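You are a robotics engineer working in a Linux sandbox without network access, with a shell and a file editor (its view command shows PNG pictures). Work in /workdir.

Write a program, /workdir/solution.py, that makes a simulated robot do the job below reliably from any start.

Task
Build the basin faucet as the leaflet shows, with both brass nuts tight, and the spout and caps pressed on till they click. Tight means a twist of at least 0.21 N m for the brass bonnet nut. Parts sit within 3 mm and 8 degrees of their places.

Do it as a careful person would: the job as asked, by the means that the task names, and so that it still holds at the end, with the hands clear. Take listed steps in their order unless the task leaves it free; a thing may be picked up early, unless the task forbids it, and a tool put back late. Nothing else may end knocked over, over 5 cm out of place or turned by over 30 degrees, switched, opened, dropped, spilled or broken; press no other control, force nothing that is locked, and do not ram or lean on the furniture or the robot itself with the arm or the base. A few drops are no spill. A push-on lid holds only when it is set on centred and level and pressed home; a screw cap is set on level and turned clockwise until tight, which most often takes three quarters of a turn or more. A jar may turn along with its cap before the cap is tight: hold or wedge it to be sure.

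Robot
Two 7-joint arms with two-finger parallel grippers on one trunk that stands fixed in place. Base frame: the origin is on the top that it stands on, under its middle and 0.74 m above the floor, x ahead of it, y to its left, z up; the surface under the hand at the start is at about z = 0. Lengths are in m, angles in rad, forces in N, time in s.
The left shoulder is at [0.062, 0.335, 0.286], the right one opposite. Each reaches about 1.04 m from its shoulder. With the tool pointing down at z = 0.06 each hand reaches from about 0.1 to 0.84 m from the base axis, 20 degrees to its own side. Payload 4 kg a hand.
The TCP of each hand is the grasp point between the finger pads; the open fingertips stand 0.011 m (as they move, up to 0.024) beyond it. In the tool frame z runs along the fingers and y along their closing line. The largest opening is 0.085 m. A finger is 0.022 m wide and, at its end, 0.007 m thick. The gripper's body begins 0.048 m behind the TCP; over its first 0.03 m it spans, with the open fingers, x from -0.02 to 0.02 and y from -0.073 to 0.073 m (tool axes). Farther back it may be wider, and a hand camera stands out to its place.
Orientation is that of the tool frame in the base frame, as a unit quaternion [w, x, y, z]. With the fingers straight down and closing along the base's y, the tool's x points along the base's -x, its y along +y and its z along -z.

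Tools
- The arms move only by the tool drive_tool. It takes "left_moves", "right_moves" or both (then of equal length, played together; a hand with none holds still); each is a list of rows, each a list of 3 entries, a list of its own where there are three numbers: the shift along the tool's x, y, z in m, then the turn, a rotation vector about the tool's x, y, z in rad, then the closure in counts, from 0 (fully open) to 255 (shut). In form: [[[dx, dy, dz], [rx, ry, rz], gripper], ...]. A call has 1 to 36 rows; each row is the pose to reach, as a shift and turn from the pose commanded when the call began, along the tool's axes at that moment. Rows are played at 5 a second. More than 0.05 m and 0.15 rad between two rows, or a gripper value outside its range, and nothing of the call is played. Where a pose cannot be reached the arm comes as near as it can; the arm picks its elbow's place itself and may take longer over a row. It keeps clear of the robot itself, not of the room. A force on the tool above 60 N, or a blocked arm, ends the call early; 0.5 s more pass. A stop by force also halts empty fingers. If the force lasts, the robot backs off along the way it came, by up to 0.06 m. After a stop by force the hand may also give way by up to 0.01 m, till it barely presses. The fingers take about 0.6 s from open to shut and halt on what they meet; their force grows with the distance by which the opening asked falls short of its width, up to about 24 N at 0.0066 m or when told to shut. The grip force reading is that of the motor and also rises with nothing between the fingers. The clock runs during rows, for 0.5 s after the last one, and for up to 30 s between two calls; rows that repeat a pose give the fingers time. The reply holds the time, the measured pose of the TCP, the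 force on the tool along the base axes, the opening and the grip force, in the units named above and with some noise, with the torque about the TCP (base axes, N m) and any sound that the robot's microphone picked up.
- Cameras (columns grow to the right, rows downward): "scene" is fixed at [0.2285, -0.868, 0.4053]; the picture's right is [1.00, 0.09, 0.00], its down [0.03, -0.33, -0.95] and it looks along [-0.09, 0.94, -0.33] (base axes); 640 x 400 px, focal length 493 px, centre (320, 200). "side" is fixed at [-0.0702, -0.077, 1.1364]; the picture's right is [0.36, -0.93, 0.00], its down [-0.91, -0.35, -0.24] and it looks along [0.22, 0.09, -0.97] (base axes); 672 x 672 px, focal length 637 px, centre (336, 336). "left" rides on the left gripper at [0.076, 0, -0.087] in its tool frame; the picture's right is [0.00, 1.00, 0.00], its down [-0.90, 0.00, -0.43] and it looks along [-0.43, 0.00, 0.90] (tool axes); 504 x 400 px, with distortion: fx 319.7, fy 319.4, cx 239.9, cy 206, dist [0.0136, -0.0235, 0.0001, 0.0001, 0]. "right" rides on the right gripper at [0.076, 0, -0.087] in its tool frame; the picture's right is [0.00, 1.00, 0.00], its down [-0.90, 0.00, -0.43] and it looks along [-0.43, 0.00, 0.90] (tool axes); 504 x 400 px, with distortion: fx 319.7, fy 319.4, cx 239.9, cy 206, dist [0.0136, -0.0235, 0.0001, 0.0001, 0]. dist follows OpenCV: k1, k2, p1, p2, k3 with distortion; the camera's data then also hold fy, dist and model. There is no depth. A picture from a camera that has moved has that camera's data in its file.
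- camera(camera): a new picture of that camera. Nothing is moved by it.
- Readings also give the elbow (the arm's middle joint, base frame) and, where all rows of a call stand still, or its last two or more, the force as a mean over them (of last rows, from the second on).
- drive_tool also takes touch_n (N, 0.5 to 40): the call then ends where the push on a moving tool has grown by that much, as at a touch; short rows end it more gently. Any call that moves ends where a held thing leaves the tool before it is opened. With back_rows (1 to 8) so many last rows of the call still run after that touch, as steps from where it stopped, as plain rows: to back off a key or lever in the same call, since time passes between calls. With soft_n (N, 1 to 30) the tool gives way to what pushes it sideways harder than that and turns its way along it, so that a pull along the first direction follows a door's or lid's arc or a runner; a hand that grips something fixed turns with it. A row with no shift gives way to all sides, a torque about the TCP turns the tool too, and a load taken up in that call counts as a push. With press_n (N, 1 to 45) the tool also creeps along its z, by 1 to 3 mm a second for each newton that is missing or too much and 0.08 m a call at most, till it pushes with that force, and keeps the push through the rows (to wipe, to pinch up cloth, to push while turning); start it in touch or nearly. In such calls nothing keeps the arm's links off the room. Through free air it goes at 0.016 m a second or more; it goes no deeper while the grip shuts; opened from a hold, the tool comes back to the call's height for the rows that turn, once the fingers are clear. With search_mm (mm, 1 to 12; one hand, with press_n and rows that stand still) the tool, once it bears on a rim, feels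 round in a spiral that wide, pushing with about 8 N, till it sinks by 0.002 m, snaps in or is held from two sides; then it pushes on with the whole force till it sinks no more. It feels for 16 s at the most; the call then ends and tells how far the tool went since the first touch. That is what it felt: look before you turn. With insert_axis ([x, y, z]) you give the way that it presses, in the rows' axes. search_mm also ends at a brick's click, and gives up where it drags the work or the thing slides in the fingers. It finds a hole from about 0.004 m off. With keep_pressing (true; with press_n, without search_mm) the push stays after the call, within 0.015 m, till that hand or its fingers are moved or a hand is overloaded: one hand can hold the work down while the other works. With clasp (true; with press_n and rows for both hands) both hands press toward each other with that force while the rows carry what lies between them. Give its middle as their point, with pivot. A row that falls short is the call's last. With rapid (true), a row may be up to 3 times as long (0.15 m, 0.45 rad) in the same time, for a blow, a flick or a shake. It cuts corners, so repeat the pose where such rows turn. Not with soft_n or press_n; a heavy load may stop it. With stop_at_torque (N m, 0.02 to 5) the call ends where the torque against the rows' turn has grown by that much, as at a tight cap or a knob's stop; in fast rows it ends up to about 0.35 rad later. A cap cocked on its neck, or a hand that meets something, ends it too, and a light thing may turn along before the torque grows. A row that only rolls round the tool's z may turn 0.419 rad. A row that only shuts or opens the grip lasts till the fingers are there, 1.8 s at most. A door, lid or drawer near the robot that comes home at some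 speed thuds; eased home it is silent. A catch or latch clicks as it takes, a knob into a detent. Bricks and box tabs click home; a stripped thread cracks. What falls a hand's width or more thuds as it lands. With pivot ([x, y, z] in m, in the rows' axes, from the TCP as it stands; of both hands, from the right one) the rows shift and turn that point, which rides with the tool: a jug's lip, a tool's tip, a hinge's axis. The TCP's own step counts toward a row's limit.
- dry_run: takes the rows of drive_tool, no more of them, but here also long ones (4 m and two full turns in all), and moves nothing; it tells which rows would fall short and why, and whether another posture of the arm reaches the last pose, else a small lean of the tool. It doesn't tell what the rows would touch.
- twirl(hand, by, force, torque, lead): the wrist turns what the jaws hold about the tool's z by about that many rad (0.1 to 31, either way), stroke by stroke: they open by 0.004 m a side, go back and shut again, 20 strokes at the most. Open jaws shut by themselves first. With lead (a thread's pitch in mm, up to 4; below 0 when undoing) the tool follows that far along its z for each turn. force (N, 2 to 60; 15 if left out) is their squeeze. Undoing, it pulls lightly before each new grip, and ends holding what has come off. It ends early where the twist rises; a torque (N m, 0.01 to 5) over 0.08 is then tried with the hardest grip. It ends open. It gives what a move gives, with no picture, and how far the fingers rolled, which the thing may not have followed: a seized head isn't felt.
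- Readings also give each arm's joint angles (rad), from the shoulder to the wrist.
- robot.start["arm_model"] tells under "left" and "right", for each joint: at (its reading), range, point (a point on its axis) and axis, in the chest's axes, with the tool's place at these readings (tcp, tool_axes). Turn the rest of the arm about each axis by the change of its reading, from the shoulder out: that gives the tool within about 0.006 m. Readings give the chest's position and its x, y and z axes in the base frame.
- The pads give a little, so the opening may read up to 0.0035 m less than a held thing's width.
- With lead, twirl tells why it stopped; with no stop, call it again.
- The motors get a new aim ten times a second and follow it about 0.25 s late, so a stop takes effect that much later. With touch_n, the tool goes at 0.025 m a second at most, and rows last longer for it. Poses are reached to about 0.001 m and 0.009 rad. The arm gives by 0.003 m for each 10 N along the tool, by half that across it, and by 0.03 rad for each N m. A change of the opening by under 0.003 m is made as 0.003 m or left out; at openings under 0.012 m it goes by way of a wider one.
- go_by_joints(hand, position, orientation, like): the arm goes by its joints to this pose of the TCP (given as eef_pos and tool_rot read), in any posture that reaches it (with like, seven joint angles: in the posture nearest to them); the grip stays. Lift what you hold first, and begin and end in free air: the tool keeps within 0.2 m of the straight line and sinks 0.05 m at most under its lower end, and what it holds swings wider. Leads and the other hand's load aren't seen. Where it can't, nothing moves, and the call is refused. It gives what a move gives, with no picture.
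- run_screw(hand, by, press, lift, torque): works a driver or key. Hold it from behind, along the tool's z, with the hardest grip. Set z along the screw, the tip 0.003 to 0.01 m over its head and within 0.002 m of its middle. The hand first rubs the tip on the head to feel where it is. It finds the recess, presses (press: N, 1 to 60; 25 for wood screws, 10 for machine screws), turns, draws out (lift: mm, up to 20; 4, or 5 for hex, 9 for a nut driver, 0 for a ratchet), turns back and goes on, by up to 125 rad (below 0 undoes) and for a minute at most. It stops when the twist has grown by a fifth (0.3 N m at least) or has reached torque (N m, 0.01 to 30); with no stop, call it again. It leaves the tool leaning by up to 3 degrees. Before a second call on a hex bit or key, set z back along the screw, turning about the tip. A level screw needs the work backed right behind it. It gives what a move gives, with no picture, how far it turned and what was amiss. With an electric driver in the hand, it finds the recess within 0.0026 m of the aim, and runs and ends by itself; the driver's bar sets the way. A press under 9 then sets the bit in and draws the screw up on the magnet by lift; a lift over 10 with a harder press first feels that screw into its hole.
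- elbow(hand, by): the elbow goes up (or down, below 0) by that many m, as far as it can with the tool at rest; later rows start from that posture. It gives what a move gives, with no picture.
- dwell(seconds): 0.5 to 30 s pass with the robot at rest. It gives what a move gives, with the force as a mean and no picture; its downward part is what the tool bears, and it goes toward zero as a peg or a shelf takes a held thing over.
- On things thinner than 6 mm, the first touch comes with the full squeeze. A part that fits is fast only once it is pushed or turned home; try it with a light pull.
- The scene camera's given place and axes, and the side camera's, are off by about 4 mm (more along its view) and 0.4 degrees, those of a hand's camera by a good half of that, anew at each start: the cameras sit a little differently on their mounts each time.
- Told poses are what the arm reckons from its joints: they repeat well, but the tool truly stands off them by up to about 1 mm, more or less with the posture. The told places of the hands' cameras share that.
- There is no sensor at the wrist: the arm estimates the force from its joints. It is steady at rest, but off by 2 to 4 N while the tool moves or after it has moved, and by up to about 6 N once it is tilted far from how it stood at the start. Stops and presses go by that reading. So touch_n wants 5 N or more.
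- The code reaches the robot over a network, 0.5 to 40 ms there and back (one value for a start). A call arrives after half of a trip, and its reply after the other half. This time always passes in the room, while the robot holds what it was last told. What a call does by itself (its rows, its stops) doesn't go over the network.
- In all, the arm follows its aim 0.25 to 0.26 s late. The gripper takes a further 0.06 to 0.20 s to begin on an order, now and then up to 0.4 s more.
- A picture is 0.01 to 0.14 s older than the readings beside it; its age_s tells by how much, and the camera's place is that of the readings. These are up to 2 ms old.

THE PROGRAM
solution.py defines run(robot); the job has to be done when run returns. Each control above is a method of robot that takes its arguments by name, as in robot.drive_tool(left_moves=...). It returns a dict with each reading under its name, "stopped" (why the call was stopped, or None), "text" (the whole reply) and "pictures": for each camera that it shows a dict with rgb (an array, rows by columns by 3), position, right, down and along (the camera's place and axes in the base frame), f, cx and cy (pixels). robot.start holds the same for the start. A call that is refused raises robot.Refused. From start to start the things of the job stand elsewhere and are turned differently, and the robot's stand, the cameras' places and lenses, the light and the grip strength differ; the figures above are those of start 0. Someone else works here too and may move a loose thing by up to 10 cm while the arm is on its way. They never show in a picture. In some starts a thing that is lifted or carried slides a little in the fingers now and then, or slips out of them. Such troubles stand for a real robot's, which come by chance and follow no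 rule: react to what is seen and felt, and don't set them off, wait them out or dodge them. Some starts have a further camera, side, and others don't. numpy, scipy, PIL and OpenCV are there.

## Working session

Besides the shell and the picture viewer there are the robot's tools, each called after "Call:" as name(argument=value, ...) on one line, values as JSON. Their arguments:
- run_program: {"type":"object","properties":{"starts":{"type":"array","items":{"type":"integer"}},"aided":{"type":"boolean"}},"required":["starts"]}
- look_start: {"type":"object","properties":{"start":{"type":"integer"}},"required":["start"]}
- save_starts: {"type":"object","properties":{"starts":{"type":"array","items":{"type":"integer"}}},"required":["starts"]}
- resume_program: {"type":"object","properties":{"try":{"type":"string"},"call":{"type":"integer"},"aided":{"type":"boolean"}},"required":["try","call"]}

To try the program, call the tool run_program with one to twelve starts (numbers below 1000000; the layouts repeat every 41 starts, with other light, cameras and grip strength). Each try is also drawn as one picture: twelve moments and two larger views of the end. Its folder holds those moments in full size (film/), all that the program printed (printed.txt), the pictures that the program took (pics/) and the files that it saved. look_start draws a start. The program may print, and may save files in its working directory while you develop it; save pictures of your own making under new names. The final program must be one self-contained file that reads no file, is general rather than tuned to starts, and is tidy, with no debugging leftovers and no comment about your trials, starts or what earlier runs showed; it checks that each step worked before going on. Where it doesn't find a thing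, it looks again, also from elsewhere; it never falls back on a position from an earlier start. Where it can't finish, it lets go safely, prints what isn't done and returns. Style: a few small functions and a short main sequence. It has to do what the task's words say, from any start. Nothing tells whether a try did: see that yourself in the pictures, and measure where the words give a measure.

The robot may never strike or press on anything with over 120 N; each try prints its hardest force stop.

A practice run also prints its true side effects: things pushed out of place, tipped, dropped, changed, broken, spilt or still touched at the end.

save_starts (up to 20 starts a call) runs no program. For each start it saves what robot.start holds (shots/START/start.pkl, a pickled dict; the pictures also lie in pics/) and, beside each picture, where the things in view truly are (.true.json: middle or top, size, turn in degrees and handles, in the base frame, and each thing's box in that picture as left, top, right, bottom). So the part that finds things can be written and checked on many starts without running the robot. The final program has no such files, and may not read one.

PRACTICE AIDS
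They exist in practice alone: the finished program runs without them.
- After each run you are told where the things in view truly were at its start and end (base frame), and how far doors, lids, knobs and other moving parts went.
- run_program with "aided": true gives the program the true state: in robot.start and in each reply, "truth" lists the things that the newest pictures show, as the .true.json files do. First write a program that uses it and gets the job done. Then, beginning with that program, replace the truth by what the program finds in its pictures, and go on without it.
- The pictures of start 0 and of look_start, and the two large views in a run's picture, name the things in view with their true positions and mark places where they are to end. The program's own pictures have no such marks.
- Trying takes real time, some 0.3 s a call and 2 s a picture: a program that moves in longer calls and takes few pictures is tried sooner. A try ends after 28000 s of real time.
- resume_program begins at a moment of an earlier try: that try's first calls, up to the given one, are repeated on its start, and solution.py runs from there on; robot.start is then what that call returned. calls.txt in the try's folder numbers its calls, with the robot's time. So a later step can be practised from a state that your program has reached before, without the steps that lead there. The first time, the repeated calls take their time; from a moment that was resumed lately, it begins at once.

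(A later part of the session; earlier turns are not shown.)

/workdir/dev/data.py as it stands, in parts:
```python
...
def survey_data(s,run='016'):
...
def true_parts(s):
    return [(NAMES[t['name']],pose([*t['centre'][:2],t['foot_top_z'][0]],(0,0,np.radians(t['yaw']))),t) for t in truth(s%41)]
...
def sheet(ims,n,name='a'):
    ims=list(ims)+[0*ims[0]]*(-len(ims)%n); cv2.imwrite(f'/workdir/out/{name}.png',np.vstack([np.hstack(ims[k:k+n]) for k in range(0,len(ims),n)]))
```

```bash
cd /workdir && cat src/c_arm.py
```

```text
# ---------------------------------------------------------------- arms

REST = np.array([0, -0.2, 0, 0.9, 0, 1.2, 0])  # joint angles of an arm that is out of the way


class Arm:
    """One arm with its gripper and its camera."""

    def __init__(self, robot, side):
        self.robot, self.side, self.closure = robot, side, 0
        start, model = robot.start, robot.start["arm_model"][side]
        chest = pose_of_axes(start["chest position"], *start["chest axes"])
        self.at, self.limits = np.array(model["at"]), np.array(model["range"])
        self.pivots = carry(chest, np.array(model["point"]))
        self.axes = unit(np.array(model["axis"])) @ chest[:3, :3].T
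        self.tool_at = chest @ pose_of_axes(model["tcp"], *model["tool_axes"])
        self.upright, joints = self.chain(np.zeros(7))
        self.shoulder = np.array([*joints[0, :2], joints[1, 2]])
        self.lengths = np.diff([*joints[1::2, 2], self.upright[2, 3]])
        self.signs = np.array([np.sign((turn_of(self.chain(step)[0] @ inverse(self.upright))).sum())
                               for step in 0.1 * np.eye(7)])
        self.read(start)
        self.told_mount = inverse(self.tool) @ camera_pose(start["pictures"][side])
        self.mount, self.table_tint = self.told_mount, np.array([-0.14, -0.19, 4.9], np.float32)

    def read(self, reply):
        w, x, y, z = reply[self.side + "_tool_rot"]
        self.tool = pose(reply[self.side + "_eef_pos"], Rotation.from_quat([x, y, z, w]).as_rotvec())
        self.angles = np.array(reply[self.side + "_joint angles"])
        self.opening = reply[self.side + "_opening"]
        return reply

    def chain(self, angles):
        """The tool's pose and the places of the joints."""
        T, joints = np.eye(4), []
        for pivot, axis, angle in zip(self.pivots, self.axes, angles - self.at):
            joints.append(carry(T, pivot))
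            T = T @ pose(pivot, axis * angle) @ pose(-pivot)
        return T @ self.tool_at, np.array(joints)

    def posture(self, tool):
        """Joint angles with the elbow on top that give this pose, or None."""
        upper, lower, hand = self.lengths
        wrist = tool[:3, 3] - hand * tool[:3, 2] - self.shoulder
        aside = self.upright[1, 3] - self.shoulder[1]
        out = np.sqrt(max(wrist[:2] @ wrist[:2] - aside ** 2, 1e-6))
        cosine = (out ** 2 + wrist[2] ** 2 - upper ** 2 - lower ** 2) / (2 * upper * lower)
        if abs(cosine) > 0.98:
            return None
        heading, bend = bearing(wrist) - np.arctan2(aside, out), np.arccos(cosine)
        lean = np.arctan2(out, wrist[2]) - np.arctan2(lower * np.sin(bend), upper + lower * np.cos(bend))
        R = (inverse(pose(turn=heading * Z) @ pose(turn=(lean + bend) * Y)) @ tool)[:3, :3] @ self.upright[:3, :3].T
        roll, pitch, spin = bearing(R[:, 2]), np.arccos(np.clip(R[2, 2], -1, 1)), np.arctan2(R[2, 1], -R[2, 0])
        if abs(roll) > 2:
            roll, pitch, spin = roll + np.pi, -pitch, spin + np.pi
        angles = wrapped(np.array([heading, lean, 0, bend, roll, pitch, spin])) * self.signs
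        return angles if self.leeway(angles) > 0.04 else None

    def leeway(self, angles):
        return np.minimum(angles - self.limits[:, 0], self.limits[:, 1] - angles).min()

    def swing(self, angles, tool=None):
        """Goes to a posture by the joints."""
        tool = self.chain(angles)[0] if tool is None else tool
        x, y, z, w = Rotation.from_matrix(tool[:3, :3]).as_quat()
        try:
            self.read(self.robot.go_by_joints(hand=self.side, position=tool[:3, 3].tolist(),
                                              orientation=[w, x, y, z], like=angles.tolist()))
        except self.robot.Refused as refusal:
            raise Trouble(f"the {self.side} arm can't go there: {refusal}")

    def drive(self, rows, **options):
        return self.read(self.robot.drive_tool(**{self.side + "_moves": rows}, **options))

    def move(self, tool, step=0.03, **options):
        """Goes straight to a pose, by so many m a row."""
        change = inverse(self.tool) @ tool
        shift, turn = change[:3, 3], turn_of(change)
        count = min(int(max(np.linalg.norm(shift) / step, np.linalg.norm(turn) / 0.12)) + 1, 36)
        return self.drive([[(shift * k).tolist(), (turn * k).tolist(), self.closure]
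                           for k in np.arange(1, count + 1) / count], **options)

    def stay(self, rows, **options):
        return self.drive([[[0, 0, 0], [0, 0, 0], self.closure]] * rows, **options)

    def set_fingers(self, opening):
        self.closure = int(np.clip(round((FULL_OPENING - opening) * 3000), 0, 255))
        self.stay(1)
        self.stay(2)

    def look(self):
        self.read(self.robot.dwell(seconds=0.5))
        picture = self.robot.camera(camera=self.side)["pictures"][self.side]
        return View(picture, camera_pose(picture) @ inverse(self.told_mount), self)

    def aimed(self, eye, target, right):
        """The pose of the tool in which its camera looks from eye at target."""
        along = unit(np.subtract(target, eye))
        down = unit(np.cross(along, right))
        return pose_of_axes(eye, np.cross(down, along), down, along) @ inverse(self.mount)
```

```bash
cd /workdir && cat src/d_vision.py
```

```text
# ---------------------------------------------------------------- pictures

PAINTS = ["table", "chrome", "mirror", "black", "white", "red", "blue", "brass", "around"]


def camera_pose(picture):
    return pose_of_axes(picture["position"], picture["right"], picture["down"], picture["along"])


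def ramp(value, zero, one):
    return np.clip((value - zero) / (one - zero), 0, 1)


def tints(rgb):
    """Redness, blueness and lightness of each pixel."""
    r, g, b = cv2.split(np.log(cv2.GaussianBlur(rgb.astype(np.float32), (0, 0), 0.7) + 10))
    return np.dstack([r - g, b - g, (r + g + b) / 3])


def paint_shares(tint):
    """How well each pixel fits each of PAINTS, from its tints measured against the table's."""
    red, blue, light = cv2.split(tint)
    table = ramp(np.hypot(red, blue), 0.1, 0.055) * ramp(light, -1.1, -0.8)
    grey = ramp(red, 0.05, 0.09) * ramp(red, 0.33, 0.25) * ramp(abs(blue - 0.07), 0.22, 0.13)
    reddish = ramp(red + 0.7 * np.minimum(blue, 0), 0.25, 0.4)
    brass = ramp(blue, -0.08, -0.22) * (1 - reddish)
    black = ramp(light, -0.4, -0.7) * ramp(np.hypot(red - 0.1, blue - 0.05), 0.3, 0.2)
    return np.dstack([table, grey, np.maximum(grey, table), black, grey * ramp(light, 0, 0.2), reddish,
                      ramp(blue - red, 0.08, 0.25), brass, np.maximum(table, brass / 2)])


def edge_field(rgb):
    """The cosine and sine of twice the direction of the edge at each pixel, by its strength."""
    image = cv2.GaussianBlur(rgb.astype(np.float32), (0, 0), 0.7)
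    dx, dy = (cv2.Sobel(image, -1, *order, scale=1 / 8) for order in ((1, 0), (0, 1)))
    field = np.dstack([(dx * dx - dy * dy).sum(axis=2), (2 * dx * dy).sum(axis=2)])
    energy = (dx * dx + dy * dy).sum(axis=2, keepdims=True)
    return field / (energy + 0.6 * cv2.GaussianBlur(energy, (0, 0), 2.5)[..., None] + 20)


class View:
    """A picture from a hand's camera, with its paints and edges."""

    def __init__(self, picture, tool, arm):
        self.arm, self.tool, self.opening = arm, tool, arm.opening
        self.lens = np.array([[picture["f"], 0, picture["cx"]],
                              [0, picture.get("fy", picture["f"]), picture["cy"]], [0, 0, 1]])
        self.size = picture["rgb"].shape[1::-1]
        maps = cv2.initUndistortRectifyMap(self.lens, np.array(picture.get("dist", [0] * 5), float), None,
                                           self.lens, self.size, cv2.CV_32FC1)
        self.rgb = cv2.remap(picture["rgb"], *maps, cv2.INTER_CUBIC, borderMode=cv2.BORDER_REPLICATE)
        tint = tints(self.rgb)
        green = (tint[..., :2] < -0.05).all(axis=2) & (tint[..., 2] > 4)
        if green.mean() > 0.04:
            arm.table_tint = np.median(tint[green], axis=0)
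        self.paints = (paint_shares(tint - arm.table_tint) * 255).astype(np.uint8)
        self.edges = edge_field(self.rgb).astype(np.float16)
        self.clear = ~self.silhouette(placed(fingers(self.opening), tool), 5)
        self.clear[[0, 1, -2, -1]] = self.clear[:, [0, 1, -2, -1]] = False

    @property
    def camera(self):
        return self.tool @ self.arm.mount

    def pixels(self, points):
        p = carry(inverse(self.camera), points) @ self.lens.T
        return p[..., :2] / np.maximum(p[..., 2:], 1e-3)

    def cells(self, points):
        """Rows and columns of the points in the picture, or of its nearest border."""
        pixels = np.rint(np.clip(self.pixels(points), 0, np.subtract(self.size, 1))).astype(int)
        return pixels[..., 1], pixels[..., 0]

    def silhouette(self, shape, grow):
        mask = np.zeros(self.size[::-1], np.uint8)
        for solid in shape:
            pixels = self.pixels(next(edges_of([solid], self.camera[:3, 3], 2 * MM)))
            cv2.fillConvexPoly(mask, cv2.convexHull(np.rint(pixels.clip(-4000, 4000)).astype(np.int32)), 1)
        return cv2.dilate(mask, np.ones((2 * grow + 1,) * 2, np.uint8)) > 0

    def edge_gaps(self, pixels, normals, reach):
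        """How far the likeliest edge lies from each pixel along its normal, and its worth."""
        steps = np.arange(-reach - 1, reach + 1.1, 0.25)
        line = (pixels[:, None] + steps[:, None] * normals[:, None]).astype(np.float32)
        image = cv2.GaussianBlur(self.rgb.astype(np.float32), (0, 0), 0.6)
        profile = cv2.remap(image, line, None, cv2.INTER_CUBIC, borderMode=cv2.BORDER_REPLICATE)
        slope = np.linalg.norm(profile[:, 4:] - profile[:, :-4], axis=2)
        before, at, after, steps = slope[:, :-2], slope[:, 1:-1], slope[:, 2:], steps[3:-3]
        liking = np.sqrt(at) * np.exp(-(steps / reach) ** 2) * (at >= before) * (at >= after)
        best = np.arange(len(pixels)), liking.argmax(axis=1)
        gaps = steps[best[1]] + 0.125 * ((before - after) / np.minimum(before - 2 * at + after, -1e-6))[best]
        return gaps, (liking[best] > 0) * at[best] ** 2 / (at[best] ** 2 + 100)


# ---------------------------------------------------------------- matching models to pictures

class Sight:
    """What should show of a shape in one view: edges, paints, and the table around it."""

    def __init__(self, view, shape, screens=(), held=False):
        self.view, eye = view, view.camera[:3, 3]
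        pixel = np.linalg.norm(shape[0].frame[:3, 3] - eye) / view.lens[0, 0]
        self.screens = [*shape, *screens, *(placed(fingers(view.opening), view.tool) if held else [])]
        self.held = held
        points, ways = edges_of(shape, eye, max(1.5 * pixel, 1.2 * MM))
        seen = self.showing(points)
        self.rim, ways = points[seen], ways[seen]
        self.normals = unit(view.pixels(self.rim + 1e-4 * ways) - view.pixels(self.rim)) @ [[0, 1], [-1, 0]]
        step = max(1.5 * pixel, 2 * MM, np.ptp(points, axis=0).max() / 30)
        skin, normals, paints = skin_of(shape, step)
        facing = (normals * unit(eye - skin)).sum(axis=1)
        seen = facing > 0.15
        self.share = view.clear[view.cells(skin[seen])].mean()
        seen[seen] = self.showing(skin[seen])
        mirrors_table = (2 * facing * normals[:, 2] - unit(eye - skin)[:, 2] < 0.1) & (paints == "chrome")
        self.skin, self.weights = skin[seen], (facing * np.where(mirrors_table, 0.2, 1))[seen]
        self.paints = [PAINTS.index(paint) for paint in np.where(mirrors_table, "mirror", paints)[seen]]
        out = unit(np.cross(ways, eye - self.rim)) * (2 * MM + 2 * pixel)
        around = np.vstack([self.rim[::2] + out[::2], self.rim[::2] - out[::2]])
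        self.around = around[(view.clear & ~view.silhouette(shape, 1))[view.cells(around)]]

    def showing(self, points):
        rows, columns = self.view.cells(points)
        seen = (rows < self.view.size[1] - 2) if self.held else self.view.clear[rows, columns]
        seen[seen] = in_sight(self.screens, points[seen], self.view.camera[:3, 3])
        return seen

    def rate(self, moves):
        """How well edges, paints and surroundings fit after each of the moves (poses)."""
        def cells(points):
            return self.view.cells(points @ moves[:, :3, :3].transpose(0, 2, 1) + moves[:, None, :3, 3])
        nx, ny = self.normals.T
        edges = self.view.edges[cells(self.rim)] * np.column_stack([nx * nx - ny * ny, 2 * nx * ny])
        paints = self.view.paints[(*cells(self.skin), self.paints)] @ self.weights / 255
        around = self.view.paints[(*cells(self.around), PAINTS.index("around"))].sum(axis=1) / 255
        return np.column_stack([edges.sum(axis=(1, 2)) / (len(self.rim) + 1), paints / (self.weights.sum() + 0.5),
                                around / (len(self.around) + 0.5)])


def adjust(sights, moves, count, reaches=(4, 3, 2, 1.5, 1.5)):
    """The amounts, each likely within 1, whose moves(amounts) lay each sight's edges on the picture's."""
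    amounts = np.zeros(count)
    for reach in reaches:
        weight, pull = np.eye(count), -amounts
        for sight, now, *tries in zip(sights, *(moves(amounts + d) for d in [0, *np.eye(count) / 100])):
            if len(sight.rim):
                pixels = sight.view.pixels(carry(now, sight.rim))
                gaps, worth = sight.view.edge_gaps(pixels, sight.normals, reach)
                slopes = 100 * np.array([((sight.view.pixels(carry(move, sight.rim)) - pixels) * sight.normals)
                                         .sum(axis=1) for move in tries])
                worth = worth / (1 + (gaps / (0.35 * reach)) ** 2) ** 2
                weight, pull = weight + slopes * worth @ slopes.T, pull + slopes * worth @ gaps
        amounts = amounts + np.linalg.solve(weight, pull)
    return amounts


def play(shift, turn, axes=np.eye(4)):
    """Likely errors of a pose along (mm) and about (degrees) three axes, one to a row."""
    return np.diag([*np.multiply(shift, MM), *np.radians(turn)]) @ np.kron(np.eye(2), axes[:3, :3].T)


def refine(views, shape, T, slack, reaches=(4, 3, 2, 1.5, 1.5), **sight):
    """The pose near T at which a shape's edges fit best."""
    sights = [Sight(view, placed(shape, T), **sight) for view in views]
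    amounts = adjust(sights, lambda a: [nudged(T, a @ slack) @ inverse(T)] * len(sights), 6, reaches)
    return nudged(T, amounts @ slack)


def shifts(*steps):
    """Poses for all shifts made of the given steps along x, y and z."""
    moves = np.tile(np.eye(4), (np.prod([np.size(s) for s in steps]), 1, 1))
    moves[:, :3, 3] = np.stack(np.meshgrid(*steps, indexing="ij"), axis=-1).reshape(-1, 3)
    return moves


def calibrate_on_fingers(arm, views):
    """Shifts the camera on its mount till the pads show where they are."""
    steps = np.arange(-7, 7.1, 0.5) * MM
    moves, fit = shifts(steps, steps, steps), 0
    for view in {round(view.opening, 2): view for view in views}.values():
        sight = Sight(view, placed(pad_marks(view.opening), view.tool), held=True)
        fit += np.hstack([sight.rate(view.tool @ some @ inverse(view.tool))[:, 0] for some in np.array_split(moves, 30)])
    arm.mount = inverse(moves[fit.argmax()]) @ arm.mount
    return fit.max()


def calibrate(arms, views, body):
    """Fits both cameras' mounts and the body's pose to the pads and the body in all views."""
    pads = [Sight(view, placed(pad_marks(view.opening), view.tool), held=True) for view in views]
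    bodies = [Sight(view, placed(BODY, body)) for view in views]
    slack = {arm: play((2,) * 3, (0.3,) * 3) for arm in arms}
    lay = play((5, 5, 0.3), (0.02, 0.02, 1))

    def fitted(amounts):
        mounts = {arm: arm.mount @ nudged(np.eye(4), a @ slack[arm]) for arm, a in zip(arms, amounts.reshape(3, 6))}
        return mounts, nudged(body, amounts[12:] @ lay)

    def moves(amounts):
        mounts, found = fitted(amounts)
        seeming = [view.camera @ inverse(view.tool @ mounts[view.arm]) for view in views]
        return seeming + [move @ found @ inverse(body) for move in seeming]

    mounts, found = fitted(adjust(pads + bodies, moves, 18, (4, 4, 3, 3, 2, 2, 1.5, 1.5)))
    for arm in arms:
        arm.mount = mounts[arm]
    return found


# ---------------------------------------------------------------- finding things on the table

def level_grid(cell):
    return np.stack(np.meshgrid(*(np.arange(a, b, cell) for a, b in AREA), 0.0, indexing="ij"), axis=-1)[:, :, 0]


def plan_view(views, paint, height):
    """The share of a paint at that height all over the table, as a mean of the views."""
    total, count, grid = 0, 0.3, level_grid(3 * MM) + height * Z
    for view in views:
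        cells = view.cells(grid)
        total = total + view.paints[(*cells, PAINTS.index(paint))] / 255 * view.clear[cells]
        count = count + view.clear[cells]
    return (total / count).astype(np.float32)


def spots(views, paint, height, radius, count):
    """Where patches of a paint and of about that radius show on the table."""
    def blur(share, times):
        return cv2.GaussianBlur(share, (0, 0), times * radius / (3 * MM))
    share = plan_view(views, paint, height)
    patch = (blur(share, 0.6) - blur(share, 1.5)) * blur(plan_view(views, "around", height), 1.5)
    patch[patch < cv2.dilate(patch, np.ones((5, 5)))] = 0
    best = np.argsort(-patch, axis=None)[:count]
    return level_grid(3 * MM).reshape(-1, 3)[best[patch.flat[best] > 0.01]]


def best_views(views, place, count):
    showing = [view for view in views if view.clear[view.cells(place)]]
    return sorted(showing, key=lambda view: np.linalg.norm(view.camera[:3, 3] - place))[:count]


def match(views, shape, T, span, step):
    """The best fit of a shape within a level shift of span from T: its marks and its pose."""
    steps = np.arange(-span, span + step / 2, step)
    moves, marks, shares = shifts(steps, steps, 0), 0, 1e-3
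    for view in views:
        sight = Sight(view, placed(shape, T))
        marks, shares = marks + sight.rate(moves) * sight.share, shares + sight.share
    marks = marks / max(shares, 0.6) * np.ones((len(moves), 3))
    best = marks.sum(axis=1).argmax()
    return marks[best], moves[best] @ T


def find_body(views):
    """The body's pose, from its dark base, its brass and its red and blue dots."""
    table = plan_view(views, "table", 0.01)
    _, labels, stats, middles = cv2.connectedComponentsWithStats(cv2.erode(np.uint8(table < 0.5), np.ones((19, 19))))
    found = []
    for label in np.flatnonzero((stats[:, cv2.CC_STAT_AREA] > 500) & (stats[:, cv2.CC_STAT_AREA] < 4000)):
        middle, sides, degrees = cv2.minAreaRect(level_grid(3 * MM)[labels == label][:, :2].astype(np.float32))
        for half in (0, 1):
            T = pose((*middle, 0), Z * (np.radians(degrees + 90 * (sides[0] > sides[1])) + np.pi * half))
            near = best_views(views, T[:3, 3], 3)
            T = max((match(near, BODY, T @ pose(0.0084 * X, Z * turn), 0.024, 0.003) for turn in (-0.1, -0.05, 0, 0.05, 0.1)),
                    key=lambda m: m[0].sum())[1]
            T = refine(near, BODY, T, play((5, 5, 0), (0, 0, 3)), (6, 5, 4, 3))
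            found.append((match(near, BODY, T, 0.004, 0.002)[0], match(near, BODY[-2:], T, 0.004, 0.002)[0][1], T))
    return found
```

```bash
cd /workdir && cat dev/data.py dev/o5.py dev/e8.py dev/stub.py dev/e5.py dev/lib1.py; ls out runs tools; ls runs/016_start44 runs/016_start44/* | head -40
```

```text
import sys,pickle,glob,types,time,os
sys.path[:0]=['/workdir/tools']
_src=''.join(open(f).read() for f in sorted(glob.glob('/workdir/src/*.py')))
open('/workdir/out/whole.py','w').write(_src); sys.path.insert(0,'/workdir/out')
from whole import *
import whole
from truth import truth
np.set_printoptions(precision=3,suppress=True,linewidth=220)
NAMES={'rubber seat':'seat','red valve cartridge':'red cartridge','blue valve cartridge':'blue cartridge','brass bonnet nut':'nut','chrome valve cover':'cover','nylon bushing':'bushing','chrome spout collar':'collar','chrome spout':'spout','cross handle':'handle','red index cap':'red cap','blue index cap':'blue cap','drain lift rod':'rod'}
STARTS=(44,47,48,49,54,55,57,60,65,68,72,76)
class Bot:
    def __init__(s,start): s.start=start
def survey_data(s,run='016'):
    D=pickle.load(open(f'/workdir/runs/{run}_start{s}/shots.pkl','rb')); st=dict(D['start']); st['pictures']={}
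    for x in D['shots']:
        T=pose(st[x['side']+'_eef_pos'],Rotation.from_quat(np.roll(st[x['side']+'_tool_rot'],-1)).as_rotvec())@x['mount']
        st['pictures'][x['side']]=dict(position=T[:3,3],right=T[:3,0],down=T[:3,1],along=T[:3,2])
    arms={k:Arm(Bot(st),k) for k in('left','right')}; views=[]
    for x in D['shots']:
        a=arms[x['side']]; a.opening=x['opening']; views.append(View(x['pic'],x['tool'],a))
    return arms,views
def true_parts(s):
    return [(NAMES[t['name']],pose([*t['centre'][:2],t['foot_top_z'][0]],(0,0,np.radians(t['yaw']))),t) for t in truth(s%41)]
def crop(v,P,half,k,marks=()):
    c=v.pixels(P); M=np.array([[k,0,half*k-c[0]*k],[0,k,half*k-c[1]*k]]); im=cv2.warpAffine(v.rgb[:,:,::-1],M,(int(2*half*k),)*2,flags=cv2.INTER_CUBIC)
    for sh,T in marks:
        eye=(inverse(T)@v.camera)[:3,3]; P,_=edges_of(sh,eye,0.0015); P=P[in_sight(sh,P,eye)]
        for u in (v.pixels(carry(T,P))@M[:,:2].T+M[:,2]+.5).astype(int):
            if 0<=u[0]<im.shape[1] and 0<=u[1]<im.shape[0]: im[u[1],u[0]]=(255,0,255)
    return im
def sheet(ims,n,name='a'):
    ims=list(ims)+[0*ims[0]]*(-len(ims)%n); cv2.imwrite(f'/workdir/out/{name}.png',np.vstack([np.hstack(ims[k:k+n]) for k in range(0,len(ims),n)]))
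from data import *
for s in STARTS:
    arms,views=survey_data(s); t=time.time()
    f=[calibrate_on_fingers(a,[v for v in views if v.arm is a]) for a in arms.values()]; t1=time.time()
    m0=[(a.mount-a.told_mount)[:3,3]*1e3 for a in arms.values()]
    found=find_body(views); t2=time.time(); found.sort(key=lambda f:-f[0].sum()-f[1])
    body=calibrate(list(arms.values()),views,found[0][2]); t3=time.time()
    print(s,np.array(f),*m0,[(f[0].round(2),round(f[1],2)) for f in found[:3]],np.round([t1-t,t2-t1,t3-t2],1))
    print('    ',body[:3,3],np.degrees(bearing(body[:3,0])).round(2),*[((a.mount-a.told_mount)[:3,3]*1e3,np.degrees(turn_of(inverse(a.told_mount)@a.mount))) for a in arms.values()])
    E={k:[] for k in arms}
    for n,T,t in true_parts(s):
        if t['tilt']>0 or n not in('seat','nut','bushing','blue cap'): continue
        for v in best_views(views,T[:3,3],4):
            m,F=match([v],SHAPES[n],T,.008,.002)
            if m.sum()>2.2: E[v.arm.side].append((refine([v],SHAPES[n],F,play((3,3,0),(0,0,0)))-T)[:2,3]*1e3)
    print('    ',*[(np.mean(e,0).round(1),np.std(e,0).round(1)) for e in E.values()])
    pickle.dump(({k:a.mount for k,a in arms.items()},body),open(f'../out/cal{s}.pkl','wb'))
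def run(robot):
    arms=[Arm(robot,'left'),Arm(robot,'right')]
    for a in arms[::-1]: a.swing(REST) if a.side=='right' else 0
    for a in arms:
        m=np.array([1,np.sign(a.shoulder[1]),1])
        for k,(eye,tg) in enumerate([((0.30,0.30),(0.15,0.47)),((0.45,0.30),(0.42,0.50)),((0.57,0.25),(0.70,0.38)),((0.57,0.08),(0.74,0.06)),((0.36,0.10),(0.24,0.10))]):
            T=a.aimed(np.array([*eye,0.52])*m,np.array([*tg,0])*m,-Y); q=a.posture(T)
            if q is None: print('none',k); continue
            a.swing(q,T); a.look()
            if np.abs(a.angles-q).max()>0.3: print(k,np.round(a.angles-q,2))
            if k in(1,4): a.set_fingers(0.045 if k==1 else 0.02); a.look(); a.set_fingers(0.09)
        a.swing(REST)
    pickle.dump(dict(shots=SH,start={k:v for k,v in robot.start.items() if k!='pictures'}),open('shots.pkl','wb'))

FULL_OPENING=0.0852
def camera_pose(p): return pose_of_axes(p["position"],p["right"],p["down"],p["along"])
import pickle
SH=[]
def View(picture,tool,arm):
    SH.append(dict(pic=dict(picture),tool=tool,opening=arm.opening,side=arm.side,mount=arm.told_mount))
def press(a,n,tag,rows=5):
    r=a.drive([[[0,0,0],[0,0,0],a.grip]]*rows,press_n=n,insert_axis=(a.R.T@[0,0,-1]).tolist()); rep(a,r,tag+' press %d'%n); return r
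def run(robot):
    A=[Arm(robot,'left'),Arm(robot,'right')]; L,Rr=A
    try:
        for xy,v in (((0.425,0.113),HOT),((0.151,0.163),COLD)):
            a,H=pick(A,xy,0.004,0.019,ANY,count(0.0172))
            T=over(a,H,v,0.056,ANY); tr(a,'seat'); mv(a,up(T,-0.0035),step=.003); letgo(a,0.012,'seat'); a.move(a.p+[0,0,.05])
        for xy,y0,v in (((0.184,0.407),60,HOT),((0.224,0.298),-27,COLD)):
            a,H=pick(A,xy,0.036,0.008,np.radians(y0+np.array([0,90,180,270])))
            H=H@T4([0,0,0],rz(np.radians(y0)))
            T=over(a,H,v,0.056,np.radians([90,-90])); lower(a,T,H,0.03,tag='cart')
            if foot(a,H)[2]>0.04: search(a,H,tag='cart')
            letgo(a,0.008,'cartr'); a.move(a.p+[0,0,.05])
        for xy,v in (((0.449,0.325),HOT),((0.576,0.501),COLD)):
            a,H=pick(A,xy,0.005,0.033,ANY)
            T=over(a,H,v,0.1,ANY); lower(a,T,H,0.06,tag='nut'); tr(a,'nut')
            r=a.read(robot.twirl(hand=a.side,by=30,force=20,torque=0.3,lead=1.5)); rep(a,r,'twirl'); tr(a,'nut')
            letgo(a,0.033,'nut'); a.move(a.p+[0,0,.05])
        for xy,v in (((0.355,0.449),HOT),((0.203,0.541),COLD)):
            a,H=pick(A,xy,0.014,0.0424,ANY)
            T=over(a,H,v,0.1,ANY); lower(a,T,H,0.08,tag='cover'); letgo(a,0.0424,'cover'); a.move(a.p+[0,0,.05])
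        for xy,w,n in (((0.448,0.27),0.026,'bushing'),((0.157,0.091),0.044,'collar')):
            a,H=pick(A,xy,0.003,w,np.radians([60,90,120,-60,-90,-120,0,180]))
            T=over(a,H,POST,0.07,np.radians(np.arange(0,360,5))[[abs((rz(y)@np.linalg.inv(H)[:3,:3])[1,1])>0.99 for y in np.radians(np.arange(0,360,5))]]); lower(a,T,H,0.05,tag=n); letgo(a,w,n); a.move(a.p+[0,0,.05])
        park(L)
        S=T4([0.292,-0.1085,0.015],np.array([[-1,0,0],[0,0,1],[0,1,0.]]).T)
        G=T4([0,0.015,0.028],np.array([[0,0,-1],[1,0,0],[0,-1,0.]]).T)
        T=S@G; a=Rr; go(a,up(T,.17)); a.fingers(count(0.046)); tr(a,'spout'); mv(a,up(T,.03)); mv(a,T,step=.015); rep(a,a.fingers(255,3),'spout grip'); mv(a,up(T,.2)); rep(a,a.read(robot.dwell(seconds=1)),'spout up'); tr(a,'spout')
        S=T4([0.36,0,0.22],rz(np.pi)); go(a,S@G); mv(a,S@G); tr(a,'spout')
        G2=T4([0,0,0.08],DOWN); T=S@G2; go(L,up(T,.1)); L.fingers(count(0.046)); tr(L,'spout'); mv(L,T,step=.02); mv(L,T); rep(L,L.fingers(255,3),'take'); tr(L,'spout')
        a.fingers(count(0.06),3); a.move(a.p-0.1*a.R[:,2]); tr(L,'spout'); park(a)
        a=L; H=np.linalg.inv(G2); T=over(a,H,POST,0.07,[np.pi]); tr(a,'spout'); lower(a,T,H,0.05,tag='spout'); tr(a,'spout')
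        for n in (10,20,30): press(a,n,'spout'); tr(a,'spout')
        letgo(a,0.03,'spout'); a.move(a.p+[0,0,.05])
        for xy,y0,v in (((0.4,-0.007),-18,HOT),((0.095,-0.208),-167,COLD)):
            a,H=pick(A,xy,0.003,0.03,np.radians(y0+45+np.array([0,90,180,270])))
            H=H@T4([0,0,0],rz(np.radians(y0)))
            T=over(a,H,v,0.1,np.radians([0,90,180,-90])); tr(a,'handle'); lower(a,T,H,0.04,tag='handle'); tr(a,'handle')
            if foot(a,H)[2]>0.085: search(a,H,tag='handle')
            letgo(a,0.03,'handle'); a.move(a.p+[0,0,.05])
        for xy,v in (((0.313,-0.198),HOT),((0.292,-0.328),COLD)):
            a,H=pick(A,xy,0.003,0.021,ANY)
            T=over(a,H,v,0.1,ANY); lower(a,T,H,0.02,tag='cap'); tr(a,'cap')
            for n in (10,20): press(a,n,'cap'); tr(a,'cap')
            letgo(a,0.021,'cap'); a.move(a.p+[0,0,.05])
        a,H=pick(A,(0.428,0.434),0.1,0.014,ANY,z0=0.005); tr(a,'rod')
        T=over(a,H,TUBE,0.054,ANY); tr(a,'rod'); lower(a,T,H,0.04,tag='rod')
        if foot(a,H)[2]>0.045: search(a,H,tag='rod')
        letgo(a,0.014,'rod'); a.move(a.p+[0,0,.05])
    finally:
        save()

LOG=open('log.txt','w')
def log(*a):
    print(*[np.round(x,4) if isinstance(x,np.ndarray) else x for x in a],file=LOG,flush=True)
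def rep(a,r,tag):
    t=r['text']; extra=[l for l in t.split('\n') if not l.startswith(('left','right','chest','clock','truth','- ','  '))]
    log(tag,'t',r['clock'],'p',a.p,'f',a.f,'tq',a.t,'open',a.open,'stop',(r['stopped'] or '')[:90],'|',' '.join(l for l in extra if not l.startswith('stopped'))[:300])
def T4(p,R):
    T=np.eye(4); T[:3,:3]=R; T[:3,3]=p; return T
def tipz(w): return np.interp(w,[.0112,.0252,.0452,.0652,.0852],[.02445,.02405,.02195,.0178,.011])
FX,FY=0.305,0.160
HOT=np.array([FX,FY+.08]); COLD=np.array([FX,FY-.08]); POST=np.array([FX,FY]); TUBE=np.array([FX+.0383,FY])
def okq(a,T):
    k=Kin(a.robot.start,a.side); q=k.ik(T[:3,3],T[:3,:3])
    if q is None: return -1
    m=k.margin(q); return min(m.min(),m[6]-0.3)
def park(a):
    k=Kin(a.robot.start,a.side); q=np.array([0,-0.2,0,0.9,0,1.2,0]); p,R,_,_=k.fk(q)
    if np.abs(a.q-q).max()>0.1: a.joints(p,R,like=q)
def up(T,h): T=T.copy(); T[2,3]+=h; return T
def go(a,T): return goto(a,T[:3,3],T[:3,:3])
def mv(a,T,**k): return a.move(T[:3,3],T[:3,:3],**k)
def tr(a,name):
    r=a.robot.camera(camera=a.side); SHOTS.append(dict(tag=name,pic=dict(r['pictures'][a.side]),p=a.p,R=a.R,open=a.open,truth=r.get('truth')))
    for t in r['truth']:
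        if name in t['name']: log('   truth',t['name'],t['centre'],t['yaw'],t['tilt'],t['foot_top_z'])
def pick(A,xy,tip_h,w,yaws,squeeze=255,only=None,z0=0):
    best=None
    for a in A:
        if only and a.side!=only: continue
        for y in yaws:
            for t in np.radians([0,8,-8,16,-16,24,-24,32,-32,40,-40]):
                R=down(y)@Rot.from_rotvec([0,t,0]).as_matrix()
                c=np.r_[xy,tip_h+0.011*abs(np.sin(t))+0.004*np.cos(t)]
                T=T4(c-R[:,2]*(tipz(w)-0.004),R)
                m=min(okq(a,T),okq(a,up(T,.15)))
                s=abs(t)*3-min(m,0.4)
                if m>0.05 and (best is None or s<best[0]): best=(s,a,T,t)
    _,a,T,t=best; log('pick',a.side,xy,'tilt',np.degrees(t))
    park([b for b in A if b is not a][0])
    go(a,up(T,.17)); a.fingers(count(w+.014)); mv(a,up(T,.03)); mv(a,T,step=.015); mv(a,T)
    rep(a,a.fingers(squeeze,3),'grip'); H=np.linalg.inv(T4(a.p,a.R))@T4([*xy,z0],np.eye(3))
    mv(a,up(T,.17),step=.03)
    return a,H
def over(a,H,xy,z,yaws):
    c=[T4([*xy,z],rz(y))@np.linalg.inv(H) for y in yaws]
    T=max(c,key=lambda T:min(okq(a,T),okq(a,up(T,.08)),0.5)-0.05*Rot.from_matrix(a.R.T@T[:3,:3]).magnitude())
    go(a,up(T,.08)); mv(a,up(T,.004),step=.03); mv(a,up(T,.004)); return T
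def foot(a,H): return (T4(a.p,a.R)@H)[:3,3]
def lower(a,T,H,d,n=6,tag=''):
    T2=up(T,-d); r=mv(a,T2,step=.004,touch_n=n); rep(a,r,tag+' lower'); log('   foot',foot(a,H)); return r
def search(a,H,n=10,mm=3,tag=''):
    r=a.drive([[[0,0,0],[0,0,0],a.grip]],press_n=n,search_mm=mm,insert_axis=(a.R.T@[0,0,-1]).tolist()); rep(a,r,tag+' search'); log('   foot',foot(a,H)); return r
def letgo(a,w,name,h=.06):
    a.fingers(count(w+.012),3); a.move(a.p+[0,0,h]); tr(a,name)
ANY=np.radians(np.arange(0,360,30))
out:
D0.pkl
D1.pkl
a.png
b.png
c.png
cal44.pkl
cal47.pkl
cal48.pkl
cal49.pkl
cal54.pkl
cal55.pkl
cal57.pkl
cal60.pkl
cal65.pkl
cal68.pkl
cal72.pkl
cal76.pkl
side0.png
side12.png
side18.png
side24.png
side30.png
side36.png
side6.png
whole.py

runs:
002_start1
005_start0
006_start0
007_start0
008_start0
009_start12
009_start14
009_start40
010_start0
011_start0
012_start0
013_start0
014_start0
015_start0
016_start44
016_start47
016_start48
016_start49
016_start54
016_start55
016_start57
016_start60
016_start65
016_start68
016_start72
016_start76

tools:
ranges.py
reach.py
sheet.py
truth.py
runs/016_start44/calls.txt
runs/016_start44/film.png
runs/016_start44/printed.txt
runs/016_start44/shots.pkl
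runs/016_start44/solution.py

runs/016_start44:
calls.txt
film
film.png
pics
printed.txt
shots.pkl
solution.py

runs/016_start44/film:
00_0s.png
01_8s.png
02_17s.png
03_22s.png
04_28s.png
05_34s.png
06_47s.png
07_53s.png
08_59s.png
09_65s.png
10_70s.png
11_74s.png

runs/016_start44/pics:
000_left.json
000_left.png
000_right.json
000_right.png
000_scene.json
000_scene.png
000_side.json
000_side.png
006_left.json
006_left.png
```

View /workdir/start0/pics/000_scene.png

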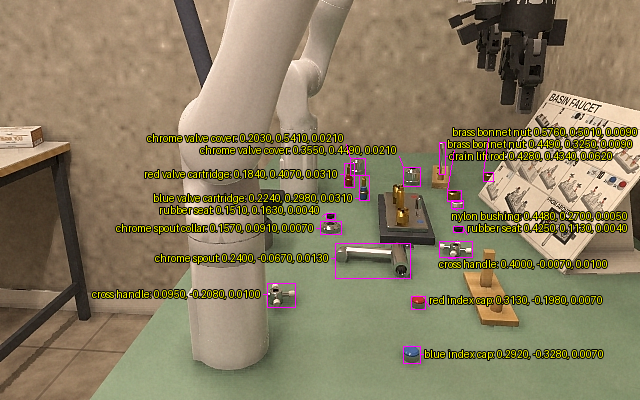

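View /workdir/start0/pics/000_side.png

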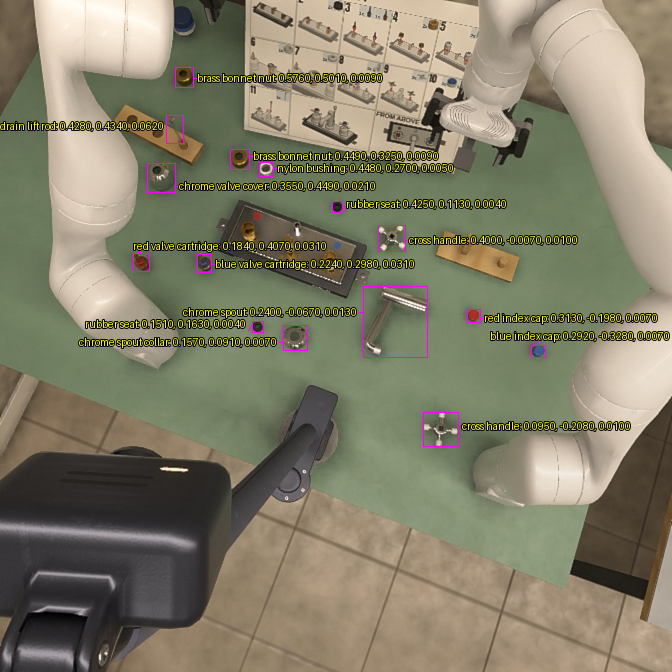

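```bash
cd /workdir/dev && cat > p1.py <<'E'
from data import *
s=int(sys.argv[1])
arms,views=survey_data(s)
vs=[v for v in views if v.opening>0.08]
sheet([v.rgb[:,:,::-1] for v in vs],4)
for n,T,t in true_parts(s): print(n,T[:3,3],t['yaw'],t['tilt'])
E
python p1.py 57; cat ../tools/truth.py
```

```text
seat [ 0.403 -0.129  0.   ] 13.0 0
red cartridge [0.364 0.24  0.   ] 103.0 0
cover [0.311 0.097 0.   ] 95.0 0
handle [ 0.53  -0.449  0.   ] -35.0 0
seat [ 0.215 -0.152  0.   ] -150.0 0
blue cartridge [0.385 0.062 0.   ] 39.0 0
cover [0.099 0.158 0.   ] -121.0 0
handle [ 0.224 -0.64   0.   ] 163.0 0
bushing [ 0.422 -0.054  0.   ] -1.0 0
collar [ 0.306 -0.335  0.   ] -67.0 0
rod [0.493 0.123 0.005] -90.0 2
nut [0.226 0.308 0.   ] -86.0 0
red cap [ 0.154 -0.555  0.   ] 123.0 0
nut [ 0.213 -0.058  0.   ] -1.0 0
blue cap [ 0.47  -0.301  0.   ] 96.0 0
spout [ 0.381 -0.29  -0.007] 13.0 97
import json,glob,pickle,numpy as np,collections
def truth(s):
    th={}
    for f in glob.glob(f'/workdir/shots/{s}/pics/*.true.json'):
        for t in json.load(open(f))['things']:
            th[(t['name'],tuple(t['centre']))]=t
    return list(th.values())
if __name__=='__main__':
  for s in range(44):
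    T=truth(s)
    sp=[t for t in T if t['name']=='chrome spout'][0]
    odd=[(t['name'],t['centre'],t['tilt']) for t in T if t['name'] not in('chrome spout','drain lift rod') and (t['tilt']>0 or abs(t['foot_top_z'][0])>0.001)]
    print(s,sp['centre'],sp['yaw'],sp['tilt'],sp['foot_top_z'],odd)
```

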